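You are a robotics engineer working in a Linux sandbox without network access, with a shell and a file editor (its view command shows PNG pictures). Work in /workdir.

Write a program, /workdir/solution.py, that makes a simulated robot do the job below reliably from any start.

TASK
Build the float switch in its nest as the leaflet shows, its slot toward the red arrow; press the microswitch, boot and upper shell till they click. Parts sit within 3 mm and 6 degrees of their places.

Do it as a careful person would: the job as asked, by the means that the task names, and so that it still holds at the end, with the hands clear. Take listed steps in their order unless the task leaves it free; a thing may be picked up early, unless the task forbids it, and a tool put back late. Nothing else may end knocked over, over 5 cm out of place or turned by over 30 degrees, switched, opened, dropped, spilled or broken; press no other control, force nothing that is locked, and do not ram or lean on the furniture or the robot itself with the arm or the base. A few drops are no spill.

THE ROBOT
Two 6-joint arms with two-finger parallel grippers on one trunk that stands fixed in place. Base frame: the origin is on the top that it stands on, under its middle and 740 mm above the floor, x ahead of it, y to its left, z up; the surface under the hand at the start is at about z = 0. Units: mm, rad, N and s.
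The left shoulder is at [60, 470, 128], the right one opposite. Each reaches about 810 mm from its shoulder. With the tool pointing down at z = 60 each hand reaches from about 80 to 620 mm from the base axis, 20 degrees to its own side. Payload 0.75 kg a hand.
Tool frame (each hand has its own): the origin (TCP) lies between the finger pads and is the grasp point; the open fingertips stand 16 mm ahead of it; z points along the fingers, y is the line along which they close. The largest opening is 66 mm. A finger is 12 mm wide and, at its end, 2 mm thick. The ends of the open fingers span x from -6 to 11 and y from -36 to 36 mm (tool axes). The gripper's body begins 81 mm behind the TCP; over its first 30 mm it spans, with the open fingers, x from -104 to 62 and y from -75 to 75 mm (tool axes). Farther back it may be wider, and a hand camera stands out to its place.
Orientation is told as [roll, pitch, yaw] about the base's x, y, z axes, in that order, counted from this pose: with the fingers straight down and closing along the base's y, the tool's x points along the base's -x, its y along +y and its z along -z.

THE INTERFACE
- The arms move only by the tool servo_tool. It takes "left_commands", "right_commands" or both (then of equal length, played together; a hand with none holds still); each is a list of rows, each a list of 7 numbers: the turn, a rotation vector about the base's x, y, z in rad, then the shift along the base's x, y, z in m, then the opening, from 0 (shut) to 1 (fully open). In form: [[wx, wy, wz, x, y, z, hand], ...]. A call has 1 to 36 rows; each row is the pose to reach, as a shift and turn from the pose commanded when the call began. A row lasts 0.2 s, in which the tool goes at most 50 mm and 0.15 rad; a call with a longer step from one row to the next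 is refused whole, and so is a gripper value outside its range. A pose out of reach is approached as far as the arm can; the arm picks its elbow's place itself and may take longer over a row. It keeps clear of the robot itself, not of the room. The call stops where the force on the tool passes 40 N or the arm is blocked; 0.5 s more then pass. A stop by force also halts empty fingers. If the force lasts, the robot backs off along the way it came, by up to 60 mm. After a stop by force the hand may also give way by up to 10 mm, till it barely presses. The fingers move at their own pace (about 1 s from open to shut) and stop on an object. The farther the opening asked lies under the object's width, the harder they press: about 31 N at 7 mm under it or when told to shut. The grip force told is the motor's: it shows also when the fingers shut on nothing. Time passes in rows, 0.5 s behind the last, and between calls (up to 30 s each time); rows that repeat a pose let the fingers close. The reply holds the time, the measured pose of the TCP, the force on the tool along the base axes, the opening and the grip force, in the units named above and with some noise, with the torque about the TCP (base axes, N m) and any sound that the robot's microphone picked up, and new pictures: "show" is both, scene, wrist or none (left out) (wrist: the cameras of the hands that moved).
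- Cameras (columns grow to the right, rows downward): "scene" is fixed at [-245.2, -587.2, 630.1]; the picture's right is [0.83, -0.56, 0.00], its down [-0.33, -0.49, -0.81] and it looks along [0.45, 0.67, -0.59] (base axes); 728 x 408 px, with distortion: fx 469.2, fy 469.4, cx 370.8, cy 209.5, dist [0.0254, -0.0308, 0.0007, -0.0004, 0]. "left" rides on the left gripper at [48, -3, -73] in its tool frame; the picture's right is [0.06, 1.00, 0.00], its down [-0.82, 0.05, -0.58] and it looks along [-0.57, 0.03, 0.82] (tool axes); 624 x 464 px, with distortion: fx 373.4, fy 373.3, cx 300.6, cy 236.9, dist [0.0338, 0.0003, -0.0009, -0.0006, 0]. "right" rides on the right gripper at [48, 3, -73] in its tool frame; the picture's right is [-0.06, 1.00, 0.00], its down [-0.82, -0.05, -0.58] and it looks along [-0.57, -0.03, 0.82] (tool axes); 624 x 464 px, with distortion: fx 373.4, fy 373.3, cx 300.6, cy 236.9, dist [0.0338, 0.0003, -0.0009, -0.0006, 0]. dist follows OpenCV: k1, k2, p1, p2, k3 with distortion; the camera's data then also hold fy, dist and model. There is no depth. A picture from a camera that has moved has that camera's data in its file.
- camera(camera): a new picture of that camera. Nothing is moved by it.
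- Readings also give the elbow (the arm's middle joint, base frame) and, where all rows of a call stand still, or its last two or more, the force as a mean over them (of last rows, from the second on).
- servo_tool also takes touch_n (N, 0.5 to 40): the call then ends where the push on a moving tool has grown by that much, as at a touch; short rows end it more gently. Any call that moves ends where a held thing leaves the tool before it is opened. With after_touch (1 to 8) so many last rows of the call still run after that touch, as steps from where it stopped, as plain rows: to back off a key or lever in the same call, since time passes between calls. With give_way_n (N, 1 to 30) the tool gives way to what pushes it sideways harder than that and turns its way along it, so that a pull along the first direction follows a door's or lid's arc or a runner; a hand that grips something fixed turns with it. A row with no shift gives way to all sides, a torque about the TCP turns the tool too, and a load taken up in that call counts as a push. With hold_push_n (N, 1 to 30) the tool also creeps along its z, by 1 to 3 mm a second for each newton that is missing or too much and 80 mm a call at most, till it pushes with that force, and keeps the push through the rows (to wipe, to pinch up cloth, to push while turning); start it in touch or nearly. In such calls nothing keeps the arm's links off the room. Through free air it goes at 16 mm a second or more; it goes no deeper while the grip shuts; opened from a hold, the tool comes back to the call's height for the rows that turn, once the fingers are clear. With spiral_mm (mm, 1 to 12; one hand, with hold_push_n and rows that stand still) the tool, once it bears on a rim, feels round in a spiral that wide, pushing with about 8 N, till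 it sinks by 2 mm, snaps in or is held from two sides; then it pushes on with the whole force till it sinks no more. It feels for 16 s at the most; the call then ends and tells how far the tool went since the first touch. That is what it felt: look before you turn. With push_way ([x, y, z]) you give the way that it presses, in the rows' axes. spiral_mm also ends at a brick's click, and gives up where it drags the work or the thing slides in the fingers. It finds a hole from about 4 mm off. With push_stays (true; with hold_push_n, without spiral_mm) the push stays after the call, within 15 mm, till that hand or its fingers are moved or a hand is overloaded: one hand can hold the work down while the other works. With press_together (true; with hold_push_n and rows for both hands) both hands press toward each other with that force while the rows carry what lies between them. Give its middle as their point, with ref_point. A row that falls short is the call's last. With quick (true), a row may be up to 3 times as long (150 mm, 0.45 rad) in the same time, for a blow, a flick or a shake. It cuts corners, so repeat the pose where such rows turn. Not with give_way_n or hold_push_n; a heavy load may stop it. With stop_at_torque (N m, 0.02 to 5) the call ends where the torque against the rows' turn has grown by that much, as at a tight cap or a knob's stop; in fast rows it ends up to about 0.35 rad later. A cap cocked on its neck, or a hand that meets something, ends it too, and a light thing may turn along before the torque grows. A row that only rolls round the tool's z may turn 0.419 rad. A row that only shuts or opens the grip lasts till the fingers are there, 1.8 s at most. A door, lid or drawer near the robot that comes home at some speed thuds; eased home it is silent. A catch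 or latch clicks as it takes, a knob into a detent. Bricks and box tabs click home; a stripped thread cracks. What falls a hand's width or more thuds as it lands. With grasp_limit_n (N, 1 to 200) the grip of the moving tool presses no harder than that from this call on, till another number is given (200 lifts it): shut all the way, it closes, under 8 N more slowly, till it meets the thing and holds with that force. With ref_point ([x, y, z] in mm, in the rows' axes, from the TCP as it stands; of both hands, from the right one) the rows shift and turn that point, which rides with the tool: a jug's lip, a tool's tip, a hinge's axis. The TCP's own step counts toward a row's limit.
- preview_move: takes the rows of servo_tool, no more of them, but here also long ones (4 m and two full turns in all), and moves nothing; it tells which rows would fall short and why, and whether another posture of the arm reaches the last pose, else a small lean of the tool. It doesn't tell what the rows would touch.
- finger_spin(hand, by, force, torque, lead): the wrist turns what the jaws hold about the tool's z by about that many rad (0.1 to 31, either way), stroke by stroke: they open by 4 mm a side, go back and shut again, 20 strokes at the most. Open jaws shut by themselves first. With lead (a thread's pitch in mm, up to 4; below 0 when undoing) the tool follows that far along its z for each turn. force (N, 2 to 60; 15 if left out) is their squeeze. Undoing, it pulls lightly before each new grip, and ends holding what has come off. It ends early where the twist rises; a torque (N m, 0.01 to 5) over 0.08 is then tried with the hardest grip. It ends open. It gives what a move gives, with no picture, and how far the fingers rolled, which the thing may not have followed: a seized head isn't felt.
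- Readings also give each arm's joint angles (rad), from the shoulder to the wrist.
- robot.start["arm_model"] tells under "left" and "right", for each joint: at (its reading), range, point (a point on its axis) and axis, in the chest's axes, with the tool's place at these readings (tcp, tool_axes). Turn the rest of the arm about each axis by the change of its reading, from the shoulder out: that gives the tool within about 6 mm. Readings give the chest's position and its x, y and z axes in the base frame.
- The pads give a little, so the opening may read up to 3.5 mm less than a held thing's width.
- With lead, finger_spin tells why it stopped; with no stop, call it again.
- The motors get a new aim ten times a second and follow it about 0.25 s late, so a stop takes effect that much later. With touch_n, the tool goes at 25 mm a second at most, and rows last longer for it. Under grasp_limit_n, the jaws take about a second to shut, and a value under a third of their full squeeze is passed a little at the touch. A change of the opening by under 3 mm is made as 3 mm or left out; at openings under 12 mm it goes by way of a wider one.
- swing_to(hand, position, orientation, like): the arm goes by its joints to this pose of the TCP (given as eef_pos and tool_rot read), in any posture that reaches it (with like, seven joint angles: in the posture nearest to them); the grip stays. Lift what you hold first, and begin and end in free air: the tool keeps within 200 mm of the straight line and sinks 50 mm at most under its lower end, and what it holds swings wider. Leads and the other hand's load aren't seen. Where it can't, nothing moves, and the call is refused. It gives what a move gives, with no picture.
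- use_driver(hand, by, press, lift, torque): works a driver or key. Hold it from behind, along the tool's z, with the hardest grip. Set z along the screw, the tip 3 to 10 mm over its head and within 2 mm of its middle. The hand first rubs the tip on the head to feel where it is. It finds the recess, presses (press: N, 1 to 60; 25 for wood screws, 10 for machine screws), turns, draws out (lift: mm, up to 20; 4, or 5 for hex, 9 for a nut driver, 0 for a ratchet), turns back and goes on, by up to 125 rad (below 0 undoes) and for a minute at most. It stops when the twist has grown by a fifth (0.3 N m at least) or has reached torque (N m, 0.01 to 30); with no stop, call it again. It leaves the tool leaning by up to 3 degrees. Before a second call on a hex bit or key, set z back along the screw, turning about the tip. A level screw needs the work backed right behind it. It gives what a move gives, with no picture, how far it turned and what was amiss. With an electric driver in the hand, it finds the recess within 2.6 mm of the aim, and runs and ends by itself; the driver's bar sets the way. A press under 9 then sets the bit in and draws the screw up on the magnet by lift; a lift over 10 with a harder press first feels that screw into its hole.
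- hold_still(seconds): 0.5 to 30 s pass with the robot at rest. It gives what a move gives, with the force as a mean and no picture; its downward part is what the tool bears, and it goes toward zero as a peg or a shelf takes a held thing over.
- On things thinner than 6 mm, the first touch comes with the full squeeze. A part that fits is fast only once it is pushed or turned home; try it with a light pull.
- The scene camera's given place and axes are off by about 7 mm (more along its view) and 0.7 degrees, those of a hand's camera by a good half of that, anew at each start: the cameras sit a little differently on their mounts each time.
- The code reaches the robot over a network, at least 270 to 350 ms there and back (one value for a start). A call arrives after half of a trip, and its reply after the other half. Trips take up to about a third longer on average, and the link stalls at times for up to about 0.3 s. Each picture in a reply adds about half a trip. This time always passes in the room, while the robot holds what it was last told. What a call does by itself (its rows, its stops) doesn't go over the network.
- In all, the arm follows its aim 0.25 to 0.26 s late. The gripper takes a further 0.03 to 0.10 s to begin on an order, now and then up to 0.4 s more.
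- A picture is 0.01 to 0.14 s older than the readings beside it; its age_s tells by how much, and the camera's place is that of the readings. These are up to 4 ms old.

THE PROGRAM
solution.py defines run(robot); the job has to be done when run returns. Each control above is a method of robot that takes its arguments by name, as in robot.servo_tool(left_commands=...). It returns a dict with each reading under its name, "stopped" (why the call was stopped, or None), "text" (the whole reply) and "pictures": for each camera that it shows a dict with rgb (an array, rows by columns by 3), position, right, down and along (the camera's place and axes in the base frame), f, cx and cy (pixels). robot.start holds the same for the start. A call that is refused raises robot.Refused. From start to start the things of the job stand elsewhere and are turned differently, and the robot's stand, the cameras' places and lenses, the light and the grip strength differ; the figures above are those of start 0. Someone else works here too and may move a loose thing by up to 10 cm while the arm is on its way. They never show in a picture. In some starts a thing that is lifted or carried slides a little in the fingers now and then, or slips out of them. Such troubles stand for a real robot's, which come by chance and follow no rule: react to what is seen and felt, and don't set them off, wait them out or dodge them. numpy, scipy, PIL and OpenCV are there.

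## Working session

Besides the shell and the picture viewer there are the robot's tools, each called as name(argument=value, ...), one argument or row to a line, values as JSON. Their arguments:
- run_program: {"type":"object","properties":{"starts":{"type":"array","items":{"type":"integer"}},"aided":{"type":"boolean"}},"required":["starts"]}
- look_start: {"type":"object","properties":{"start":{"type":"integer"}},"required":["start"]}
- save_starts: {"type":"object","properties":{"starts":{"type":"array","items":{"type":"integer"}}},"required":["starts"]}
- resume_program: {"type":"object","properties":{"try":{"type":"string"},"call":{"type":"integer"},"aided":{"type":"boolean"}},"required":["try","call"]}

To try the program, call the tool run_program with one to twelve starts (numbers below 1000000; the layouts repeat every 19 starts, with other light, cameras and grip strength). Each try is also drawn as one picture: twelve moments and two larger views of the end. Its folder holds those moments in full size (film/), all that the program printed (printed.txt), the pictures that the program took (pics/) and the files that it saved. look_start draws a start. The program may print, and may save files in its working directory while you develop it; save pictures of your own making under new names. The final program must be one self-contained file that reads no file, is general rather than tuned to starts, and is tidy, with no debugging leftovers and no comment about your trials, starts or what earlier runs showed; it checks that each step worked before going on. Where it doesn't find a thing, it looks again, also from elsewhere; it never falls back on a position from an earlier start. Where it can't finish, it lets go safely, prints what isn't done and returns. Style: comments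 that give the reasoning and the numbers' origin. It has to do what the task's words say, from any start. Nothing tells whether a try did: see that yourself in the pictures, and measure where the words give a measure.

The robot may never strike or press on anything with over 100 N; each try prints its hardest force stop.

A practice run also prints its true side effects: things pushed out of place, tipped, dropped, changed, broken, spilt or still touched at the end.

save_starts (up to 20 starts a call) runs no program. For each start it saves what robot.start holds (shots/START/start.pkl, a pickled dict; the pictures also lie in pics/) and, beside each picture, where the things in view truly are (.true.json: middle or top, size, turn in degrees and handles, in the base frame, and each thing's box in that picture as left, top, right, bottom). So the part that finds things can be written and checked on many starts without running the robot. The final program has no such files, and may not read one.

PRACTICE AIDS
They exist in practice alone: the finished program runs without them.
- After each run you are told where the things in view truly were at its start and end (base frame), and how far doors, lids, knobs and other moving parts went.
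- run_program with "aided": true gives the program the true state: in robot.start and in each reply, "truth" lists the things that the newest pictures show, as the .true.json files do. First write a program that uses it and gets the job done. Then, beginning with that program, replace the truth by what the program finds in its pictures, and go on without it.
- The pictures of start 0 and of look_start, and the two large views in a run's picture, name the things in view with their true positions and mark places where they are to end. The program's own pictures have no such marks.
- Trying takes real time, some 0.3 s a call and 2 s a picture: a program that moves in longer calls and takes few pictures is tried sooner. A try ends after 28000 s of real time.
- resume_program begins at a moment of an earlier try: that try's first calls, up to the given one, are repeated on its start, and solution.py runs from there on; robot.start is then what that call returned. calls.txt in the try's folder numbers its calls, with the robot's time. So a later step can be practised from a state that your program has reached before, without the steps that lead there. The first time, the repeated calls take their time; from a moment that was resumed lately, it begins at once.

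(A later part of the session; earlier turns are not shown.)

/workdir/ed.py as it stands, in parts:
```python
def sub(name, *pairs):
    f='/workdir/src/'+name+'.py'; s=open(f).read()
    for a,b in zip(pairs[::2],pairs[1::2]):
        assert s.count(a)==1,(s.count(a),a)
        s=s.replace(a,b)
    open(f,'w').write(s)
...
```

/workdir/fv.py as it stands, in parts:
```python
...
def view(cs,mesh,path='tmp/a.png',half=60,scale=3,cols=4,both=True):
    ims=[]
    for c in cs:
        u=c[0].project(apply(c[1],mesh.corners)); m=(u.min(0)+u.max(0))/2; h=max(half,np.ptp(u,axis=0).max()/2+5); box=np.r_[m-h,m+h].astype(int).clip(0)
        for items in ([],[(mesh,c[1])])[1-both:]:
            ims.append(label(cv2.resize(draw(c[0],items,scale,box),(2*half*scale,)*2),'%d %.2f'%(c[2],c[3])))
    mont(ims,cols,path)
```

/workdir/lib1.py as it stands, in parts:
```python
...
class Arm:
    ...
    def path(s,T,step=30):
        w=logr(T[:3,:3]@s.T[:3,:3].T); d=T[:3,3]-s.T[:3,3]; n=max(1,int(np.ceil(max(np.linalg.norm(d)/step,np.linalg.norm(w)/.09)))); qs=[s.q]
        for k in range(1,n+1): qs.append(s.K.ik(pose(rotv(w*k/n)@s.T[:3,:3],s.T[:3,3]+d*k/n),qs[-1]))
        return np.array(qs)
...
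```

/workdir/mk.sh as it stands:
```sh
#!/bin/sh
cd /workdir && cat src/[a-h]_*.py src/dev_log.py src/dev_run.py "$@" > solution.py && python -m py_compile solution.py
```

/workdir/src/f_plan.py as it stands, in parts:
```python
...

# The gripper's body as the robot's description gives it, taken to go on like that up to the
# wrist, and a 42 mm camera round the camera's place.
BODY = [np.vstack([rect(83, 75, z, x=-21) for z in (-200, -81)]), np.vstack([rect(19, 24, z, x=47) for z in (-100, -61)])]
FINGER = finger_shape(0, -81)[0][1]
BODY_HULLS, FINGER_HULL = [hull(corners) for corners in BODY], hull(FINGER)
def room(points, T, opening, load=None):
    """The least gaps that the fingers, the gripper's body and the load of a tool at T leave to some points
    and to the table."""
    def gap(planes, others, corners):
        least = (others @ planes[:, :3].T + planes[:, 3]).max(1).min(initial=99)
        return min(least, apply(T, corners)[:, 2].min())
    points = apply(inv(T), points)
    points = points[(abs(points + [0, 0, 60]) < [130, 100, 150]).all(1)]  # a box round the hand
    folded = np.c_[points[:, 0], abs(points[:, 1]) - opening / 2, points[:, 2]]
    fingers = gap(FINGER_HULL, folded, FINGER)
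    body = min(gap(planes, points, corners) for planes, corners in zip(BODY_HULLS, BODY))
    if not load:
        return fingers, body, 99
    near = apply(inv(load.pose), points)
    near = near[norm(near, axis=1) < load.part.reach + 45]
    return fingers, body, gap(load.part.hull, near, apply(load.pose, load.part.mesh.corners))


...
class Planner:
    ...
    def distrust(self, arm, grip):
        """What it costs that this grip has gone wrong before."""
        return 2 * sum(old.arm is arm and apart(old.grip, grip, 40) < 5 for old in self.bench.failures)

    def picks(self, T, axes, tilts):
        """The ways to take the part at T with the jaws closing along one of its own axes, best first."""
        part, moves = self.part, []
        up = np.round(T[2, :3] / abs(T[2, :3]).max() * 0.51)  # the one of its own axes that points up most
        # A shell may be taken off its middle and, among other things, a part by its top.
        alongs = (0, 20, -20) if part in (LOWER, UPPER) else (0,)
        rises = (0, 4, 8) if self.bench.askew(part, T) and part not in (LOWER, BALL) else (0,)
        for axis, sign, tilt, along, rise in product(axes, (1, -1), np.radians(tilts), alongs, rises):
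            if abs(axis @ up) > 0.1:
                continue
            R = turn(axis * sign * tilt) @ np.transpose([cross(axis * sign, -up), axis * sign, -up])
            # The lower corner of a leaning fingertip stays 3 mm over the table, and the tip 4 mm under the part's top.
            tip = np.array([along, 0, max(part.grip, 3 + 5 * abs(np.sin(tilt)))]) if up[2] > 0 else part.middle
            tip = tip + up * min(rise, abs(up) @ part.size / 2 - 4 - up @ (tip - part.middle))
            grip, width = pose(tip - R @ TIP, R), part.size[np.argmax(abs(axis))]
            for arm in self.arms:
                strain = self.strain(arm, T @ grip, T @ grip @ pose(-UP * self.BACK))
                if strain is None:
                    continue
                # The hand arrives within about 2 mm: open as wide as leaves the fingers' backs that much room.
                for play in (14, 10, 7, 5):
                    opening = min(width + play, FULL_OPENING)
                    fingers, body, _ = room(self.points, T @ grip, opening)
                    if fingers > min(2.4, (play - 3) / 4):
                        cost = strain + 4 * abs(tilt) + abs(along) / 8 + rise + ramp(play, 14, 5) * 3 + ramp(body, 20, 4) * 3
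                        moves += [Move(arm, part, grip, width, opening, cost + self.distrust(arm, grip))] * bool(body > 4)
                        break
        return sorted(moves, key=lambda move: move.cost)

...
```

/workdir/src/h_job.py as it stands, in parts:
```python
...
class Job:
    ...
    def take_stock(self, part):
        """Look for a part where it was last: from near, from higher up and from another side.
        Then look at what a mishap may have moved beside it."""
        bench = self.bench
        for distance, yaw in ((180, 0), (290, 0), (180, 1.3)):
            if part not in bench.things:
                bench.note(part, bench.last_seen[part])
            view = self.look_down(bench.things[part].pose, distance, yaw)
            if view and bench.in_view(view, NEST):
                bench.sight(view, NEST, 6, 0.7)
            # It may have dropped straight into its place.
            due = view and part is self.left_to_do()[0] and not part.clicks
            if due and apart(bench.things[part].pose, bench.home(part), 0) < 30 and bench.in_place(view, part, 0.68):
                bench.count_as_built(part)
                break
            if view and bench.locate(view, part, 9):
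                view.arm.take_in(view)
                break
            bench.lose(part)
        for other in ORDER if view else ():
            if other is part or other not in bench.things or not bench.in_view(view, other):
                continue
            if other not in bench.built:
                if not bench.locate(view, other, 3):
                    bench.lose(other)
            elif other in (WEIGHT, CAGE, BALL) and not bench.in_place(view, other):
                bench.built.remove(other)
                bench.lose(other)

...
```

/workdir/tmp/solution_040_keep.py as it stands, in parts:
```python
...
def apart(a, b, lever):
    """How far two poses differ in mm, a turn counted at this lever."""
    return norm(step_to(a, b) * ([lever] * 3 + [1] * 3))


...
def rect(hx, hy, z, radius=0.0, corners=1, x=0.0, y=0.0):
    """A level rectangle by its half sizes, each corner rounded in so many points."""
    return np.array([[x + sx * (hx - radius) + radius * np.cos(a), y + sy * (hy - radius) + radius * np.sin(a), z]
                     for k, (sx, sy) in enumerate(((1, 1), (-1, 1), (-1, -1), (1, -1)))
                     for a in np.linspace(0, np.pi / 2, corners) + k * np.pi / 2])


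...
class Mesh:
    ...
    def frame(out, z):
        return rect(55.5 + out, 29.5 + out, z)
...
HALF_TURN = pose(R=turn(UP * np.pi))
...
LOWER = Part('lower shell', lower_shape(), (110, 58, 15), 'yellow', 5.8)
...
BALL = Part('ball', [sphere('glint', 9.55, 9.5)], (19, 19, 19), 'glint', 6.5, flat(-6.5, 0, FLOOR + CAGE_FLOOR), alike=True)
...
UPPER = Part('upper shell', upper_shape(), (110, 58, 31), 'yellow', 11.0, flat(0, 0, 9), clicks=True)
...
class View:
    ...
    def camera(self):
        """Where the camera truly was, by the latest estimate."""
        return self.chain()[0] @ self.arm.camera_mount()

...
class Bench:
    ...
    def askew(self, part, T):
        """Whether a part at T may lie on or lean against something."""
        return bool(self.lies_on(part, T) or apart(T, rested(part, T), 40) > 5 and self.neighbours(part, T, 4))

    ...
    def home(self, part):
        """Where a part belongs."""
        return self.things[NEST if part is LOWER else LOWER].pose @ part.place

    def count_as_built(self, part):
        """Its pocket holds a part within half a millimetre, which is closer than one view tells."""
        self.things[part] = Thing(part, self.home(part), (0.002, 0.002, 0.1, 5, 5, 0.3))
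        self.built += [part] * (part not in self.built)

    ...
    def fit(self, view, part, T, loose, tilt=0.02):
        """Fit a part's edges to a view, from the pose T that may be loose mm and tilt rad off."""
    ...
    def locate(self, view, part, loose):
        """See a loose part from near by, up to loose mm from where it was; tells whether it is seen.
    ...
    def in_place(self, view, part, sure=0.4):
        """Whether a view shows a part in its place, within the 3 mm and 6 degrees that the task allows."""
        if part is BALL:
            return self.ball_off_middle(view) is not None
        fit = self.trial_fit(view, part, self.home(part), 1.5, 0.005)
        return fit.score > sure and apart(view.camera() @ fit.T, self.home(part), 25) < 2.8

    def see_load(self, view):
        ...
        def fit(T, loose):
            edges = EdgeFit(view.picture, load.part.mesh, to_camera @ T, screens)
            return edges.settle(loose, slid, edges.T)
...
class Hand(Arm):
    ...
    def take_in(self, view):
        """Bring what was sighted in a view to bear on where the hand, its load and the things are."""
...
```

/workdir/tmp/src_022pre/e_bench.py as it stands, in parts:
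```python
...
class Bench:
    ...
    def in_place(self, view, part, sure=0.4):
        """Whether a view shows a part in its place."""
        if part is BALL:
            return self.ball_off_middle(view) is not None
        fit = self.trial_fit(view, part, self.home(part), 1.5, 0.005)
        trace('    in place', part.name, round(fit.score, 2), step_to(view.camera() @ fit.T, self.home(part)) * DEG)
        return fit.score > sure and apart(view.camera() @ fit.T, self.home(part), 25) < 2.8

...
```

```bash
cd /workdir && cp -r src tmp/src_047 && cat src/a_geo.py
```

```text
"""Builds the float switch in its nest, in the leaflet's order: lower shell, weight, cage, ball,
microswitch, boot, upper shell.

The arms' readings are some millimetres and degrees off, while the parts have half a millimetre of
play in their pockets. So all is done by the hand cameras:

1. Both hands survey the table. Things are found by their colours and placed exactly by their edges.
2. All sightings go into one estimate of where the things are and how each arm's readings are off.
3. Each part is taken, put down on the way if it must be stood up or brought within better reach,
   lined up while the camera sees both it and its pocket, and pressed home.
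4. Each step is checked by sight, by the jaws or by the click. After trouble the hand gets clear,
   the part is looked for anew, and the step is tried again.

Units are mm, rad and N. Poses are 4x4 matrices; a step is a rotation vector followed by a shift;
a doubt is a standard deviation or a covariance.
"""
from functools import lru_cache
from itertools import cycle, product

import cv2
import numpy as np
from numpy.linalg import inv, norm
from scipy.linalg import cho_factor, cho_solve
from scipy.spatial import ConvexHull, cKDTree

UP = np.array([0.0, 0.0, 1.0])


class Trouble(Exception):
    """A step went wrong in a way that looking and trying again may mend."""


class Moved(Trouble):
    """A part has been found elsewhere than the move was planned for."""


class GiveUp(Exception):
    """The job can't be finished."""


# ---------------------------------------------------------------- poses

def turn(w):
    """The rotation matrix of a rotation vector."""
    return cv2.Rodrigues(np.array(w, float))[0]


def turn_of(R):
    """The rotation vector of a rotation matrix or pose."""
    return cv2.Rodrigues(np.array(R[:3, :3]))[0].ravel()


def pose(p=(0, 0, 0), R=np.eye(3)):
    T = np.eye(4)
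    T[:3, :3], T[:3, 3] = R, p
    return T


def flat(x, y, z, yaw=0.0):
    """A level pose."""
    return pose((x, y, z), turn(UP * yaw))


def apply(T, points):
    return np.asarray(points, float) @ T[:3, :3].T + T[:3, 3]


def nudged(T, step):
    """T turned about its own origin by step[:3] and shifted by step[3:], both in the outer axes."""
    return pose(T[:3, 3] + step[3:], turn(step[:3]) @ T[:3, :3])


def step_to(goal, T):
    """The step for which nudged(T, step) is goal."""
    return np.concatenate([turn_of(goal[:3, :3] @ T[:3, :3].T), goal[:3, 3] - T[:3, 3]])


def raised(T, height):
    return pose(UP * height) @ T


def cross(a, b):
    """Like np.cross, which is slow on small arrays."""
    return a[..., [1, 2, 0]] * b[..., [2, 0, 1]] - a[..., [2, 0, 1]] * b[..., [1, 2, 0]]


def squared_up(columns):
    """The rotation nearest to three axes that are given in rounded figures."""
    u, _, vt = np.linalg.svd(np.transpose(columns))
    return u @ vt


def hull(points):
    """The planes round some points, as rows of outward normal and offset."""
    return np.unique(ConvexHull(points).equations.round(3), axis=0)


def apart(a, b, lever):
    """How far two poses differ in mm, a turn counted at this lever."""
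    return norm(step_to(a, b) * ([lever] * 3 + [1] * 3))


def turned_doubt(T, doubts):
    """The covariance of a step that has these standard deviations along T's own axes."""
    axes = np.kron(np.eye(2), T[:3, :3]) * doubts
    return axes @ axes.T


def ramp(x, zero, one):
    """A soft threshold: 0 at zero, 1 at one, and level beyond them."""
    return np.clip((x - zero) / (one - zero), 0, 1)


# ---------------------------------------------------------------- shapes

def rect(hx, hy, z, radius=0.0, corners=1, x=0.0, y=0.0):
    """A level rectangle by its half sizes, each corner rounded in so many points."""
    return np.array([[x + sx * (hx - radius) + radius * np.cos(a), y + sy * (hy - radius) + radius * np.sin(a), z]
                     for k, (sx, sy) in enumerate(((1, 1), (-1, 1), (-1, -1), (1, -1)))
                     for a in np.linspace(0, np.pi / 2, corners) + k * np.pi / 2])


def circle(radius, z, corners=16, x=0.0, y=0.0):
    a = np.arange(corners) * 2 * np.pi / corners
    return np.c_[x + radius * np.cos(a), y + radius * np.sin(a), np.full(corners, z)]


def loft(colour, rings, capped=True):
    """The skin over a row of rings, as (colour, corners, faces). One ring gives a printed mark."""
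    n, count = len(rings[0]), len(rings)
    faces = [[k * n + i, k * n + (i + 1) % n, (k + 1) * n + (i + 1) % n, (k + 1) * n + i]
             for k in range(count - 1) for i in range(n)]
    if capped:
        faces += [list(range((count - 1) * n, count * n))] + [list(range(n))[::-1]] * (count > 1)
    return colour, np.vstack(rings), faces


def block(colour, hx, hy, height, bevel=1.0):
    """A box by its half sizes, with all edges bevelled."""
    end, side = (hx - bevel, hy - bevel), (hx, hy)
    return loft(colour, [rect(*end, 0, 0.01, 2), rect(*side, bevel, bevel, 2),
                         rect(*side, height - bevel, bevel, 2), rect(*end, height, 0.01, 2)])


def beam(colour, axis, start, end, profile):
    """A prism along x (axis 0) or y (axis 1) with a profile of (sideways, z) points."""
    ends = (start, end) if axis == 0 else (end, start)
    return loft(colour, [np.insert(np.array(profile, float), axis, at, axis=1) for at in ends])


def sphere(colour, radius, z):
    latitudes = np.linspace(0.15, np.pi - 0.15, 11)
    return loft(colour, [circle(radius * np.sin(a), z - radius * np.cos(a), 20) for a in latitudes])


def arrow(tip, base, half_width, z):
    """A printed red triangle that points along x."""
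    return loft('red', [np.array([[tip, 0, z], [base, half_width, z], [base, -half_width, z]])])


class Mesh:
    """Coloured faces, and points strung along the edges between them."""

    def __init__(self, solids, spacing=1.5):
        self.faces, self.colours, self.normals, edges, base = [], [], [], {}, 0
        for colour, corners, faces in solids:
            for face in faces:
                rim = corners[face] - corners[face[0]]
                normal = cross(rim, np.roll(rim, -1, 0)).sum(0)
                face = [base + i for i in face]
                self.faces.append(face)
                self.colours.append(colour)
                self.normals.append(normal / norm(normal))
                for a, b in zip(face, face[1:] + face[:1]):
                    edges.setdefault((min(a, b), max(a, b)), []).append(self.normals[-1])
            base += len(corners)
        self.corners, self.normals = np.vstack([solid[1] for solid in solids]), np.array(self.normals)
        self.middles = np.array([self.corners[face].mean(0) for face in self.faces])
        self.triangles = np.array([[f[0], f[i], f[i + 1]] for f in self.faces for i in range(1, len(f) - 1)])
        rows = []
        for (a, b), sides in edges.items():
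            span = self.corners[b] - self.corners[a]
            count = int(norm(span) / spacing + 0.6)
            # The facets of a rounded surface (under 33 degrees apart) show only in the outline.
            sharp = len(sides) == 1 or sides[0] @ sides[1] < np.cos(np.radians(33))
            rows += [[*(self.corners[a] + span * (i + 0.5) / count), *(span / norm(span)), *sides[0], *sides[-1], sharp]
                     for i in range(count)]
        self.points, self.ways, self.left, self.right, sharp = np.split(np.array(rows), [3, 6, 9, 12], axis=1)
        self.sharp = sharp[:, 0] > 0

    def skin(self, spacing):
        """Points all over the faces and edges, about spacing mm apart."""
        a, b, c = self.corners[self.triangles].transpose(1, 0, 2)
        areas, random = norm(cross(b - a, c - a), axis=1) / 2, np.random.default_rng(0)
        pick = random.choice(len(areas), int(3 * areas.sum() / spacing ** 2), p=areas / areas.sum())
        shares = random.dirichlet((1, 1, 1), len(pick))
        inner = (shares[:, :, None] * self.corners[self.triangles[pick]]).sum(1)
        points = np.vstack([self.corners, self.points, inner])
        return points[np.unique(np.round(points / spacing), axis=0, return_index=True)[1]]

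    def front(self, T):
        """The triangles that face a camera in whose frame the mesh has the pose T."""
        triangles = apply(T, self.corners)[self.triangles]
        return triangles[np.linalg.det(triangles) < -1e-3]

    def edges_seen(self, T, screens=()):
        """Points and directions (own frame) of the edges that show, and whether each lies on an outline."""
        to_eye = inv(T)[:3, 3] - self.points
        left, right = (to_eye * self.left).sum(1) > 0, (to_eye * self.right).sum(1) > 0
        pick = np.flatnonzero((left != right) | (self.sharp & left))
        pick = pick[~hidden(apply(T, self.points[pick]), np.concatenate([self.front(T), *screens]))]
        return self.points[pick], self.ways[pick], (left != right)[pick]


def hidden(points, triangles):
    """Which points lie behind a triangle, seen from the origin; by 0.4 mm, so that no face hides its own edge."""
    to_shares = inv(triangles.transpose(0, 2, 1)).astype(np.float32)
    nearer = (points * (1 - 0.4 / norm(points, axis=1))[:, None]).astype(np.float32).T
    a, b, c = (to_shares[:, k] @ nearer for k in range(3))
    return ((np.minimum(np.minimum(a, b), c) > 1e-5) & (a + b + c > 1)).any(0)


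# ---------------------------------------------------------------- the parts
# Sizes are in mm, from fitting these shapes to close-up pictures. Each part's origin is the
# middle of its underside; x points to the cable end. The nest's origin is the top of its plate.

def nest_shape():
    """Plate, frame, arrow, brass ring and four bolts."""
    def frame(out, z):
        return rect(55.5 + out, 29.5 + out, z)
    ring = [circle(r, z, 20, -74.45) for r, z in ((9.6, 0), (9.6, 4.6), (5.4, 4.6), (5.4, 0))]
    bolts = [loft(None, [circle(5.65, z, 6, x, y) for z in (0, 4.7)]) for x in (-74, 74) for y in (-46.95, 46.95)]
    return [loft('pale', [rect(83.4, 56.4, -8), rect(83.4, 56.4, 0)]),
            loft('dull', [frame(8, 0), frame(8, 5.5), frame(2, 5.5), frame(0, 3.6), frame(0, 0)], False),
            arrow(82, 65, 13.7, 0.05), loft('yellow', ring, False)] + bolts


def lower_shape():
    """A tray (its wall as inset and height) with an arrow on the floor, and gabled ribs that form the pockets."""
    def rib(axis, start, end, at):
        gable = (-1.32, 4.1), (1.32, 4.1), (1.32, 8.9), (0, 10.85), (-1.32, 8.9)
        return beam('yellow', axis, start, end, [(at + aside, z) for aside, z in gable])
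    wall = (2, 0), (0, 3.4), (0, 9), (3.4, 9), (3.4, 13.8), (4.64, 15), (6.67, 15), (6.67, 4.1)
    tray = loft('yellow', [rect(55 - i, 29 - i, z, 7.1 - i if i < 5 else 3.85, 5) for i, z in wall])
    across = [rib(1, -22.3, 22.3, x) for x in (-27.72, 14.75, 30.22)]
    along = [rib(0, start, end, side * y) for side in (1, -1)
             for start, end, y in ((-48.3, -27.72, 19.75), (-27.72, 30.22, 15.73), (30.22, 48.3, 11.74))]
    return [tray, arrow(4, -16, 9, 4.15)] + across + along


def cage_shape():
    """Floor and sides end inside the walls they meet, as the corners between them hardly show."""
    end = [(17.1, 0), (19.5, 0), (19.5, 22), (17.1, 22)]
    side = [(10.2, 0), (14, 0), (14, CAGE_SIDE), (11.9, CAGE_SIDE), (10.2, 13.8)]
    walls = [beam('pale', axis, -half, half, [(sign * at, z) for at, z in profile][::sign])
             for axis, half, profile in ((1, 14, end), (0, 18, side)) for sign in (1, -1)]
    return [loft('pale', [rect(18, 12.5, CAGE_FLOOR)])] + walls


def switch_shape():
    """Upright, with the terminals on top and the red button on its +x side."""
    terminals = [loft('brass', [rect(0.4, 2.5, z, x=-2.35, y=y) for z in (20, 25)]) for y in (-9.1, 0, 9.1)]
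    lever, button = [rect(2.5, 4.1, z, x=3.6) for z in (19.8, 20.5)], [rect(0.55, 4, z, x=6.45) for z in (11, 17)]
    return [block('dull', 6, 14, 20), loft('red', lever), loft('red', button)] + terminals


def boot_shape():
    """A block with a tapering sleeve and a stub of cable along x."""
    def spindle(colour, profile):
        return loft(colour, [circle(r, x)[:, [2, 0, 1]] + [0, 0, 11] for r, x in profile])
    sleeve = (6, 8), (6, 15.5), (5.6, 16.3), (5.7, 19.65), (4.4, 26.65), (3.2, 28.1)
    return [block('blue', 8, 10, 22), spindle('blue', sleeve), spindle('dull', [(2.7, 28.1), (2.7, 33.8)])]


def upper_shape():
    """A rounded lid with a blue label and an arrow."""
    fillet = [(6.9 - 6.9 * np.cos(a), 24.1 + 6.9 * np.sin(a)) for a in np.linspace(0, np.pi / 2, 5)]
    return [loft('yellow', [rect(55 - i, 29 - i, z, max(7.3 - i, 1), 5) for i, z in [(0, 0)] + fillet]),
            loft('label', [rect(31, 15, 31.05, 6, 5, x=-6)]), arrow(44, 31, 9, 31.05)]


def finger_shape(opening, back=-23.0):
    """Both fingers in the tool's frame: wedges that widen evenly from the tip to z = back."""
    tip, widening = np.array([-1.6, 8.4, -0.1, 1.45]), np.array([-14.6, 7.5, 4.1, 19.25]) / 39.8

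    def section(z, side):
        x0, x1, y0, y1 = tip + widening * (TIP[2] - z)
        return np.array([[x, side * (y + opening / 2), z] for x, y in ((x1, y1), (x0, y1), (x0, y0), (x1, y0))])[::side]
    return [loft(None, [section(back, side), section(TIP[2], side)]) for side in (1, -1)]


class Part:
    def __init__(self, name, solids, size, colour, grip=0.0, place=np.eye(4), alike=False, clicks=False):
        self.name, self.mesh = name, Mesh(solids, 1.0 if size[0] < 50 else 2.0)
        self.size = np.array(size, float)  # of the body, without cable or terminals
        self.colour = colour               # the one that says where a search for it is worth while
        self.grip = grip                   # height of the fingertips on it: just clear of what it is set into
        self.place = place                 # in the lower shell's frame, and that one's in the nest's
        self.alike = alike                 # the same after half a turn
        self.clicks = clicks               # when it is pressed home
        self.look = self.mesh              # what its colours are matched with
        self.feet = self.mesh.corners      # what it may rest on
        self.tones = {'dull' if name in ('steel', 'pale', 'glint') else name for name in self.mesh.colours if name}
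        self.middle = UP * size[2] / 2
        self.reach = norm(self.mesh.corners[:, :2], axis=1).max()
        self.skin, self.hull = self.mesh.skin(max(2.5, self.reach / 25)), hull(self.mesh.corners)


TIP = np.array([3.4, 0.0, 16.8])   # the middle of the fingertips in the tool's frame
HALF_TURN = pose(R=turn(UP * np.pi))
NEST_TOP = 8.0                     # the nest's plate, over the table
FLOOR = 4.1                        # the lower shell's, over its underside
CAGE_FLOOR, CAGE_SIDE = 3.0, 16.7  # over the cage's underside

# The places are the middles of the lower shell's pockets. As in the leaflet, both shells' arrows point to the
# nest's, the weight lies at the far end, the microswitch's button faces the ball and the cable leaves by the slot.
NEST = Part('nest', nest_shape(), (167, 113, 0), 'red')
LOWER = Part('lower shell', lower_shape(), (110, 58, 15), 'yellow', 5.8)
WEIGHT = Part('weight', [block('steel', 9, 18, 24)], (18, 36, 24), 'steel', 13.5, flat(-38.5, 0, FLOOR), alike=True)
CAGE = Part('cage', cage_shape(), (39, 28, 22), 'pale', 9.5, flat(-6.5, 0, FLOOR), alike=True)
BALL = Part('ball', [sphere('glint', 9.55, 9.5)], (19, 19, 19), 'glint', 6.5, flat(-6.5, 0, FLOOR + CAGE_FLOOR), alike=True)
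SWITCH = Part('microswitch', switch_shape(), (12, 28, 20), 'dull', 9.5, flat(22.5, 0, FLOOR, np.pi), clicks=True)
BOOT = Part('boot', boot_shape(), (16, 20, 22), 'blue', 10.5, flat(40, 0, FLOOR), clicks=True)
UPPER = Part('upper shell', upper_shape(), (110, 58, 31), 'yellow', 11.0, flat(0, 0, 9), clicks=True)
ORDER = [LOWER, WEIGHT, CAGE, BALL, SWITCH, BOOT, UPPER]

SWITCH.feet = SWITCH.feet[SWITCH.feet[:, 0] < 6.5]  # the button gives way under it
# The ball's rim mirrors what it lies on and so hardly shows; the half of its picture that mirrors the room does.
BALL.look = Mesh([loft(None, [circle(10, 8)]), sphere('glint', 6.6, 13)])
# The leaflet's origin is the middle of its front foot; it leans away along x. Its place is found only
# to about 15 mm, so the hand keeps clear of a larger one.
LEAFLET = Part('leaflet', [beam('pale', 1, -210, 210, [(0, 0), (193, 0), (193, 265)])], (193, 420, 265), 'pale')
LEAFLET.skin = LEAFLET.skin * [1, 1.1, 1] - ramp(LEAFLET.skin[:, 2:], 0, 50) * [20, 0, 0]
```

```bash
cd /workdir && cat src/c_arm.py src/d_scene.py && cat ed.py
```

```text
# ---------------------------------------------------------------- the arms

JOINTS = [0, 1, 3, 4, 5, 6]        # the third of the seven readings is no joint
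DOWN = np.diag([-1.0, 1.0, -1.0])  # the tool's axes at roll = pitch = yaw = 0
FULL_OPENING = 66.0
# preview_move finds the robot's body in the way outside these angles of the first joint, less 0.02.
SWIVEL = (-1.0, 1.325)
# For each joint, measured in free moves and by pressing on the table: the angle by which it sags and that by which
# friction holds it back, each as a constant and per lever (see Arm.levers), and its stiffness in N mm per rad.
SAG = np.array([[0, 2.4, 0, 1.4, 0, 0], [0, -15.9, -6.5, -21, 0, 0]]) / 1000
FRICTION = np.array([[2.7, 4.2, 7.0, 2.6, 3.6, 2.7], [0, 9.1, 0, 0, 0, 0]]) / 1000
STIFFNESS = np.array([200, 185, 480, 37, 74, 37]) * 1000.0


def tool_turn(yaw=0.0, lean=(0.0, 0.0)):
    """The tool's axes, pointing down, turned by yaw and then leant about the base's x and y."""
    return turn([*lean, 0]) @ turn(UP * yaw) @ DOWN


def eased(steps):
    """Shares of a move up to 1 that start and end gently, none larger than 1 / steps."""
    count = int(1.6 * steps) + 1
    shares = np.arange(1, count + 1) / count
    return shares - 0.1 * np.sin(2 * np.pi * shares)


class Arm:
    """One arm. q are the motors' angles; the true angles differ by errors that Scene estimates.
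    Moves are worked out joint by joint, since each joint sags and sticks in its own way."""

    # How large the errors may be: the joints' offsets (which put the hand 2 to 6 degrees off), the camera's
    # turn and shift on its mount (0.35 degrees, 5 mm), and each joint's flex per lever of the hand's weight.
    DOUBT = np.array([0.04] * 6 + [0.006] * 3 + [5] * 3 + [0.001] + [0.02] * 4 + [0.001])

    def __init__(self, robot, side):
        self.robot, self.side, self.sign = robot, side, 1 if side == 'left' else -1
        start, model = robot.start, robot.start['arm_model'][side]
        chest = pose(start['chest position'], squared_up(start['chest axes']))
        self.home = np.array(model['at'])[JOINTS]
        self.limits = np.array(model['range'])[JOINTS] + [0.1, -0.1]
        self.limits[0] = SWIVEL
        self.limits[3, :], self.limits[4, 0] = (-1.5, 1.5), 0.3  # clear of the wrist's singular, straight posture
        self.limits[2, 0] = 0.3  # and of the stretched one, where the elbow loses its say
        self.pivots = apply(chest, np.array(model['point'])[JOINTS])
        self.axes = np.array([chest[:3, :3] @ axis / norm(axis) for axis in np.array(model['axis'])[JOINTS]])
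        self.home_tool = chest @ pose(model['tcp'], squared_up(model['tool_axes']))
        self.errors, self.slop = np.zeros(len(self.DOUBT)), np.zeros(6)
        # For each joint: command - angle = constant + sag * lever + friction * direction, learnt as it goes.
        self.lag = np.c_[SAG.T, np.ones(6)]
        self.lag_doubt = np.array([np.diag([0.003, 0.002, 0.12]) ** 2] * 6)
        self.command, self.command_known, self.aimed_opening = None, False, FULL_OPENING
        self.table_tone, self.load, self.heard = None, None, ''
        self.read(start)
        camera = start['pictures'][side]
        axes = squared_up([camera[key] for key in ('right', 'down', 'along')])
        self.mount = inv(self.chain(self.q)[0]) @ pose(camera['position'], axes)

    def chain(self, angles):
        """The tool's pose, and each joint's axis and pivot, at these angles."""
        R, p, axes, pivots = np.eye(3), np.zeros(3), np.empty((6, 3)), np.empty((6, 3))
        for k, change in enumerate(angles - self.home):
            axes[k], pivots[k] = R @ self.axes[k], R @ self.pivots[k] + p
            R = R @ turn(self.axes[k] * change)
            p = pivots[k] - R @ self.pivots[k]
        return pose(p, R) @ self.home_tool, axes, pivots

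    def levers(self, angles):
        """The lever that the hand's weight, taken to lie in the gripper's body, has on each joint, in units of 300 mm."""
        T, axes, pivots = self.chain(angles)
        return -cross(axes, apply(T, [-20, 0, -110]) - pivots)[:, 2] / 300

    def inverse(self, T, angles):
        """Newton's method from angles to the ones that give the pose T; None if there are none."""
        for _ in range(25):
            now, axes, pivots = self.chain(angles)
            change = np.linalg.solve(np.c_[axes, cross(axes, now[:3, 3] - pivots)].T, step_to(T, now))
            angles = angles + change * min(1, 0.4 / max(abs(change).max(), 1e-9))
            if abs(change).max() < 1e-4:
                return angles
        return None

    def true_angles(self, q):
        return q + self.errors[:6] + self.errors[12:] * self.levers(q + self.errors[:6])

    def tool(self, q=None):
        """Where the tool truly is, or would be at the motor angles q."""
        return self.chain(self.true_angles(self.q if q is None else q) + self.slop)[0]

    def camera_mount(self):
        return nudged(self.mount, self.errors[6:12])

    def solve(self, T, near=None, spare=0.0):
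        """Motor angles that truly put the tool at T, or None where it can't get to with spare rad in hand."""
        if near is None:
            # Start elbow up and swivelled toward the wrist, which lies 200 mm behind the tool and reaches 615 mm.
            wrist = apply(T, [0, 0, -200]) - self.pivots[1]
            swivel = np.arctan2(-self.sign * wrist[1], wrist[0])
            if norm(wrist) > 615 or swivel > SWIVEL[1] + 0.15:
                return None
            near = np.r_[swivel, 0.3, 1.6, 0, 1.2, 0]
            near[5] = turn_of(inv(self.chain(near)[0]) @ T)[2] * np.sign(self.axes[5] @ self.home_tool[:3, 2])
        angles = self.inverse(T, near)
        if angles is None:
            return None
        q = angles - self.slop - self.errors[:6] - self.errors[12:] * self.levers(angles)
        return q if ((q > self.limits[:, 0] + spare) & (q < self.limits[:, 1] - spare)).all() else None

    def solve_near(self, T, q, beyond):
        """Like solve, for a small move from q that may pass the limits by beyond rad, as they have some in hand."""
        q = self.solve(T, q + self.errors[:6], -beyond)
        if q is None:
            raise Trouble(f'the {self.side} arm has no straight way there')
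        return q

    def read(self, reply):
        roll, pitch, yaw = reply[self.side + '_tool_rot']
        T = pose(reply[self.side + '_eef_pos'], turn([0, 0, yaw]) @ turn([0, pitch, 0]) @ turn([roll, 0, 0]) @ DOWN)
        # The pose is told more finely than the angles are, but doesn't fix those of a stretched arm.
        told = np.array(reply[self.side + '_joint angles'])[JOINTS]
        finer = self.inverse(T, told)
        self.q = finer if finer is not None and abs(finer - told).max() < 0.03 else told
        self.reply, self.opening = reply, reply[self.side + '_opening']
        self.heard += str(reply.get('heard', ''))

    def call(self, control, **arguments):
        try:
            self.read(getattr(self.robot, control)(**arguments))
        except self.robot.Refused as refusal:
            raise Trouble(f'the robot refused a move ({refusal})') from refusal

    def swing(self, q):
        """Go by swing_to. It is the one move that leaves the commanded pose known, which rows count from."""
        T = self.chain(q + self.sag(q))[0]
        R = T[:3, :3] @ DOWN
        angles = np.arctan2(R[2, 1], R[2, 2]), -np.arcsin(R[2, 0]), np.arctan2(R[1, 0], R[0, 0])
        self.call('swing_to', hand=self.side, position=T[:3, 3].tolist(), orientation=list(map(float, angles)),
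                  like=np.insert(q, 2, 0).tolist())
        self.command, self.command_known = q + self.sag(q), True

    def sag(self, q):
        return self.lag[:, 0] + self.lag[:, 1] * self.levers(q)

    def friction(self, q):
        return FRICTION[0] + FRICTION[1] * abs(self.levers(q))

    def send(self, commands, look=False):
        """Play joint commands as rows, within servo_tool's 0.15 rad and 50 mm a row and 36 rows a call."""
        rows = [self.command]
        for goal in commands:
            start, step = rows[-1], step_to(self.chain(goal)[0], self.chain(rows[-1])[0])
            count = int(max(norm(step[:3]) / 0.14, norm(step[3:]) / 45)) + 1
            rows += [start + (goal - start) * (k + 1) / count for k in range(count)]
        for first in range(1, len(rows), 36):
            batch, origin = rows[first:first + 36], self.chain(self.command)[0]
            steps = [step_to(self.chain(row)[0], origin) / [1, 1, 1, 1000, 1000, 1000] for row in batch]
            played = [[*map(float, step), float(self.aimed_opening) / FULL_OPENING] for step in steps]
            show = 'wrist' if look and first + 36 >= len(rows) else 'none'
            self.call('servo_tool', show=show, **{self.side + '_commands': played})
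            self.command = batch[-1]
            if self.reply['stopped'] or 'out of reach' in self.reply['text']:
                # The commanded pose has become the measured one, from which the arm may have sagged since.
                self.command, self.command_known = self.q + self.sag(self.q) / 2, False
                raise Trouble(f"the {self.side} arm stopped short: {self.reply['stopped'] or 'out of reach'}")

    def lead(self, q, ways):
        """The command that drags each joint to q against its friction, coming this way."""
        return q + self.sag(q) + self.lag[:, 2] * self.friction(q) * ways

    def follow(self, path, look=False, free=True, press=0.0):
        """Take the motors through a list of angles, pressing down with press N on the way. At the end the
        command goes back to the middle of the band in which friction holds each joint, so that it rests.
        Only a move through free air tells how the joints lag."""
        steps = np.diff(np.vstack([self.q, *path]), axis=0)
        ways = np.sign(steps) * (abs(steps).sum(0) > 0.0006)  # under half an encoder step, a joint is left alone
        commands = [self.lead(q, way) + (self.push(q, press) if press else 0) for q, way in zip(path, ways)]
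        self.send(commands + [commands[-1]] * 2 + [self.lead(path[-1], 0)], look)  # two rows let the arm catch up
        if free and self.command_known:
            self.learn(path[-1], ways[-1], abs(steps).sum(0).max())

    def learn(self, goal, ways, distance):
        """One Kalman step per joint on how far it fell short. Joints stop with a scatter of 0.002 rad,
        and the farther the arm has gone, the less holds of what was learnt before."""
        for k, (lever, way, friction) in enumerate(zip(self.levers(goal), ways, self.friction(goal))):
            doubt, slope = self.lag_doubt[k], np.array([1, lever, way * friction])
            doubt[0, 0] += 0.0005 ** 2 + (0.003 * min(distance, 1)) ** 2
            gain = doubt @ slope / (slope @ doubt @ slope + 0.002 ** 2) * abs(way)
            self.lag[k] += gain * np.clip(goal[k] - self.q[k], -0.02, 0.02)
            doubt -= np.outer(gain, slope @ doubt)

    def line(self, goal, stride, start=None):
        """Angles along the straight line from the angles start to the pose goal, about stride mm apart."""
        path = [self.q if start is None else start]
        origin = self.tool(path[0])
        step = step_to(goal, origin)
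        for share in eased(max(norm(step[3:]) / stride, norm(step[:3]) / 0.1)):
            path.append(self.solve_near(nudged(origin, step * share), path[-1], 0.012))
        return path[1:]

    def go(self, goal, stride=5.0, look=False, free=True):
        """Go straight to a pose, at stride mm a row."""
        self.follow(self.line(goal, stride), look, free)

    def push(self, q, force):
        """How far beyond the angles q the soft joints must be aimed for the fingertips to press down with force N."""
        T, axes, pivots = self.chain(self.true_angles(q))
        return -cross(axes, apply(T, TIP) - pivots)[:, 2] * force / STIFFNESS

    def jaws(self, opening, look=False):
        self.aimed_opening = float(np.clip(opening, 0, FULL_OPENING))
        self.send([self.command] * 2, look)


# ---------------------------------------------------------------- what the cameras have seen

class View:
    """A hand camera's picture with the motor angles it was taken at."""

    def __init__(self, arm):
        self.arm, self.q, self.slop, self.settled = arm, arm.q, np.zeros(6), False
        self.picture = Picture(arm.reply['pictures'][arm.side])
        self.opening = max(arm.opening, 0)
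        tone = self.picture.table_tone()
        self.table_tone = arm.table_tone = arm.table_tone if tone is None else tone
        self.screens = []  # what the hand holds
        self.cover()

    def chain(self):
        return self.arm.chain(self.arm.true_angles(self.q) + self.slop)

    def camera(self):
        """Where the camera truly was, by the latest estimate."""
        return self.chain()[0] @ self.arm.camera_mount()

    def cover(self):
        """Mark what the fingers and their slides hide."""
        slides = [loft(None, [rect(18, 45, z, x=-7, y=side * (50 + self.opening / 2)) for z in (-55, -27)])
                  for side in (1, -1)]
        for solids in (finger_shape(self.opening, -55), slides):
            self.picture.paint(self.picture.covered, Mesh(solids, 30), inv(self.arm.camera_mount()), 4)

    @lru_cache(2)
    def colours(self):
        return self.picture.colours(self.table_tone)


class Thing:
    """A part for as long as it stays in one place: its pose, and a first guess at that with its doubt.
    Unless told otherwise, it lies flat on the table, at any place and turn."""

    def __init__(self, part, T, doubt=(0.002, 0.002, 1, 50, 50, 0.1)):
        self.part, self.pose, self.guess, self.doubt = part, T, T, np.array(doubt, float)


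class Scene:
    """Finds by least squares, from all sightings together, where the things are and how each arm's
    readings and camera mount are off. The readings alone put the hand some degrees and mm wrong."""

    SLOP = 0.0012  # rad per joint and picture that this model leaves unexplained; the encoders step by 0.0015

    def __init__(self, arms):
        self.arms, self.sightings = arms, []
        self.lasting = None  # so many first sightings stay; of the others the latest 50, to keep solving quick

    def add(self, view, thing, fit):
        """Keep an edge fit of a thing (None: of the view's own fingers)."""
        offset, doubt = fit.verdict()
        self.sightings.append((view, thing, fit.T, offset, np.linalg.cholesky(inv(doubt)).T))

    def solve(self, rounds=2):
        """Gauss-Newton rounds over the arms' errors, the things' poses and the views' slop."""
        if self.lasting:
            del self.sightings[self.lasting:-50]
        views = list(dict.fromkeys(s[0] for s in self.sightings))
        things = list(dict.fromkeys(s[1] for s in self.sightings if s[1]))
        members = [*self.arms, *things, *views]
        doubts = [Arm.DOUBT] * len(self.arms) + [t.doubt for t in things] + [np.full(6, self.SLOP)] * len(views)
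        ends = np.cumsum([len(d) for d in doubts])
        slots = {m: np.arange(end - len(d), end) for m, d, end in zip(members, doubts, ends)}
        stiffness = np.concatenate(doubts) ** -2.0
        for _ in range(rounds):
            H = np.diag(stiffness)
            pull = -stiffness * np.concatenate([arm.errors for arm in self.arms]
                                               + [step_to(thing.pose, thing.guess) for thing in things]
                                               + [view.slop for view in views])
            chains = {view: (*view.chain(), view.arm.levers(view.q + view.arm.errors[:6])) for view in views}
            for view, thing, seen, offset, whiten in self.sightings:
                tool, axes, pivots, levers = chains[view]
                camera, target = tool @ view.arm.camera_mount(), thing.pose if thing else tool
                rest = whiten @ (offset - step_to(inv(camera) @ target, seen))
                # How the pose that is seen changes with each joint's angle and with the camera's mount.
                own, origin = tool[:3, :3].T, target[:3, 3]
                joints = -np.c_[axes, cross(axes, origin - pivots)].T * bool(thing)
                mount = -np.block([[own, cross(own, origin - camera[:3, 3])], [np.zeros((3, 3)), own]]).T
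                J, at = [joints, mount, joints * levers, joints], [slots[view.arm], slots[view]]
                if thing:
                    J, at = J + [np.eye(6)], at + [slots[thing]]
                J, at = whiten @ np.kron(np.eye(2), camera[:3, :3].T) @ np.hstack(J), np.concatenate(at)
                # A sighting that is some 7 doubts off the others loses its say, once its view has had one round.
                weight = 1 / (1 + rest @ rest / 50) if view.settled else 1
                H[np.ix_(at, at)] += weight * J.T @ J
                pull[at] += weight * J.T @ rest
            step = cho_solve(cho_factor(H), pull)
            for arm in self.arms:
                arm.errors = arm.errors + step[slots[arm]]
            for thing in things:
                thing.pose = nudged(thing.pose, step[slots[thing]])
            for view in views:
                view.slop, view.settled = view.slop + step[slots[view]], True

    def sight_fingers(self, view):
        """The fingers' outline ties the camera to the tool; tells whether it is seen. The camera may sit 10 mm off
        sideways, which is 50 pixels, and 20 mm along its view, which changes their size more than one fit takes up."""
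        mesh, fits = Mesh(finger_shape(view.opening, -10), 0.7), []
        for farther in range(-18, 19, 6):
            T = pose(UP * farther) @ inv(view.arm.camera_mount())
            fit = EdgeFit(view.picture, mesh, T, mask=0 * view.picture.covered)
            keep = fit.outline & (fit.points[:, 2] > -8)
            fit.points, fit.ways, fit.outline = fit.points[keep], fit.ways[keep], fit.outline[keep]
            fit.slide(60)
            fits.append(fit.refine(fit.T, np.diag([0.01] * 3 + [3, 3, 5]) ** 2, (8, 6, 4, 3, 2, 1.5, 1, 1)))
        fit = max(fits, key=lambda fit: fit.score)
        trace('    fingers', round(fit.score, 2), step_to(fit.T, inv(view.arm.mount)) * DEG)
        # The right fit has over 90 % of the outline on contrast; with one of its four long edges astray, about 75 %.
        if fit.score > 0.85:
            self.add(view, None, fit)
            self.solve()
        return fit.score > 0.85
def sub(name, *pairs):
    f='/workdir/src/'+name+'.py'; s=open(f).read()
    for a,b in zip(pairs[::2],pairs[1::2]):
        assert s.count(a)==1,(s.count(a),a)
        s=s.replace(a,b)
    open(f,'w').write(s)
def between(name,a,b,new):
    f='/workdir/src/'+name+'.py'; s=open(f).read(); assert s.count(a)==1,(s.count(a),a)
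    i=s.index(a); j=s.index(b,i+1) if b else len(s)
    open(f,'w').write(s[:i]+new+s[j:])
```

```bash
cd /workdir && cat > tmp/e1.py <<'EOF'
import sys; sys.path.insert(0,'/workdir')
from ed import *
sub('f_plan',
'''# The gripper's body as the robot's description gives it, taken to go on like that up to the
# wrist, and a 42 mm camera round the camera's place.
BODY = [np.vstack([rect(83, 75, z, x=-21) for z in (-200, -81)]), np.vstack([rect(19, 24, z, x=47) for z in (-100, -61)])]
''',
'''# The gripper's body as the robot's description gives it, taken to go on like that up to the wrist; a 42 mm
# camera round the camera's place; and the block that the scene camera shows standing out on the other side.
BODY = [np.vstack([rect(hx, hy, z, x=x) for z in ends])
        for hx, hy, x, ends in ((83, 75, -21, (-200, -81)), (19, 24, 47, (-100, -61)), (30, 24, -88, (-145, -105)))]
''',
'''< [130, 100, 150]).all(1)]''','''< [145, 100, 150]).all(1)]''',
'''        """What it costs that this grip has gone wrong before."""
        return 2 * sum(old.arm is arm and apart(old.grip, grip, 40) < 5 for old in self.bench.failures)
''',
'''        """What it costs that this grip has gone wrong before. Once may be chance; by the third time anything is better."""
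        alike = [old for old in self.bench.failures if old.arm is arm and old.part is self.part]
        return 2 * sum(apart(old.grip, grip, 40) < 5 for old in alike) ** 2
''',
'''        # A shell may be taken off its middle and, among other things, a part by its top.
        alongs = (0, 20, -20) if part in (LOWER, UPPER) else (0,)
        rises = (0, 4, 8) if self.bench.askew(part, T) and part not in (LOWER, BALL) else (0,)
''',
'''        # A shell may be taken off its middle and, among other things, a part by its top. The lower shell's
        # side ends just above the nest's frame.
        alongs = (0, 20, -20) if part in (LOWER, UPPER) else (0,)
        rises = (0,) if part is BALL or not self.bench.askew(part, T) else (0, 1) if part is LOWER else (0, 4, 8)
''')
sub('h_job',
'''            if view and bench.locate(view, part, 9):
                view.arm.take_in(view)
                break
''',
'''            if view and bench.locate(view, part, 9):
                view.arm.take_in(view)
                if due and bench.is_home(part, bench.things[part].pose):
                    bench.count_as_built(part)
                break
''')
sub('e_bench',
'''    def count_as_built(self, part):
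''',
'''    def is_home(self, part, T):
        """Whether a part at T is within the 3 mm and 6 degrees that the task allows."""
        return any(apart(T @ spin, self.home(part), 25) < 2.8 for spin in (np.eye(4), HALF_TURN)[:1 + part.alike])

    def count_as_built(self, part):
''',
'''        """Whether a view shows a part in its place, within the 3 mm and 6 degrees that the task allows."""
''','''        """Whether a view shows a part in its place."""
''',
'''        return fit.score > sure and apart(view.camera() @ fit.T, self.home(part), 25) < 2.8
''','''        return fit.score > sure and self.is_home(part, view.camera() @ fit.T)
''')
EOF
python tmp/e1.py && ./mk.sh && cat dv.py | head -30; nproc
```

```text
import sys,glob,os,pickle,time
from mont import mont,plot
def source(*names): return ''.join(open(f'/workdir/src/{n}.py').read() for n in names)
CORE=sorted(os.path.basename(f)[:-3] for f in glob.glob('/workdir/src/[a-h]_*.py'))
exec(compile(source(*CORE,'dev_log'),'core','exec'))
def files(d,L):
    fs={c:sorted(glob.glob(f'{d}/pics/*_{c}.png'),key=lambda f:int(os.path.basename(f).split('_')[0])) for c in ('left','right','scene')}
    for i,e in enumerate(L):
        e['i']=i
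        for c,p in (e['o']['pictures'].items() if e['o'] else ()): p['file']=fs[c].pop(0)
def rd(f): return np.ascontiguousarray(cv2.imread(f)[:,:,::-1])
def load(run,pics=True):
    d=glob.glob(f'/workdir/runs/{run}')[0]; L=pickle.load(open(d+'/log.pkl','rb')); files(d,L)
    for e in L:
        for c,p in (e['o']['pictures'].items() if e['o'] and pics else ()): p['rgb']=rd(p['file'])
    return L
def draw(pic,items,scale=3,box=None,pad=12):
    pts=[pic.project(apply(T,m.edges_seen(T)[0])) for m,T in items]
    if box is None:
        a=np.vstack(pts); box=np.r_[np.maximum(a.min(0)-pad,0),np.minimum(a.max(0)+pad,pic.size)].astype(int)
    box=np.array(box); im=cv2.resize(pic.rgb[box[1]:box[3],box[0]:box[2]],None,fx=scale,fy=scale,interpolation=cv2.INTER_CUBIC)
    for k,p in enumerate(pts):
        for u in (p-box[:2]+.5)*scale-.5: cv2.circle(im,tuple(int(v) for v in np.round(u*16)),int(5+3*scale),[(255,0,255),(0,90,255),(255,0,0)][k%3],-1,cv2.LINE_AA,4)
    return im
def label(im,t):
    im=np.ascontiguousarray(im).copy(); cv2.putText(im,str(t),(3,14),0,.5,(0,0,0),3); cv2.putText(im,str(t),(3,14),0,.5,(255,255,255),1); return im
def sheet(run,idx,cols=4,scale=.6,box=(0,0,624,330),path='tmp/a.png'):
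    L=load(run,False); ims=[]
    for i in idx:
        for c,p in (L[i]['o']['pictures'].items() if L[i]['o'] else ()): ims.append(label(cv2.resize(rd(p['file'])[box[1]:box[3],box[0]:box[2]],None,fx=scale,fy=scale,interpolation=cv2.INTER_AREA if scale<1 else cv2.INTER_CUBIC),f"{i}{c[0]} {L[i]['tag']}"))
2
```

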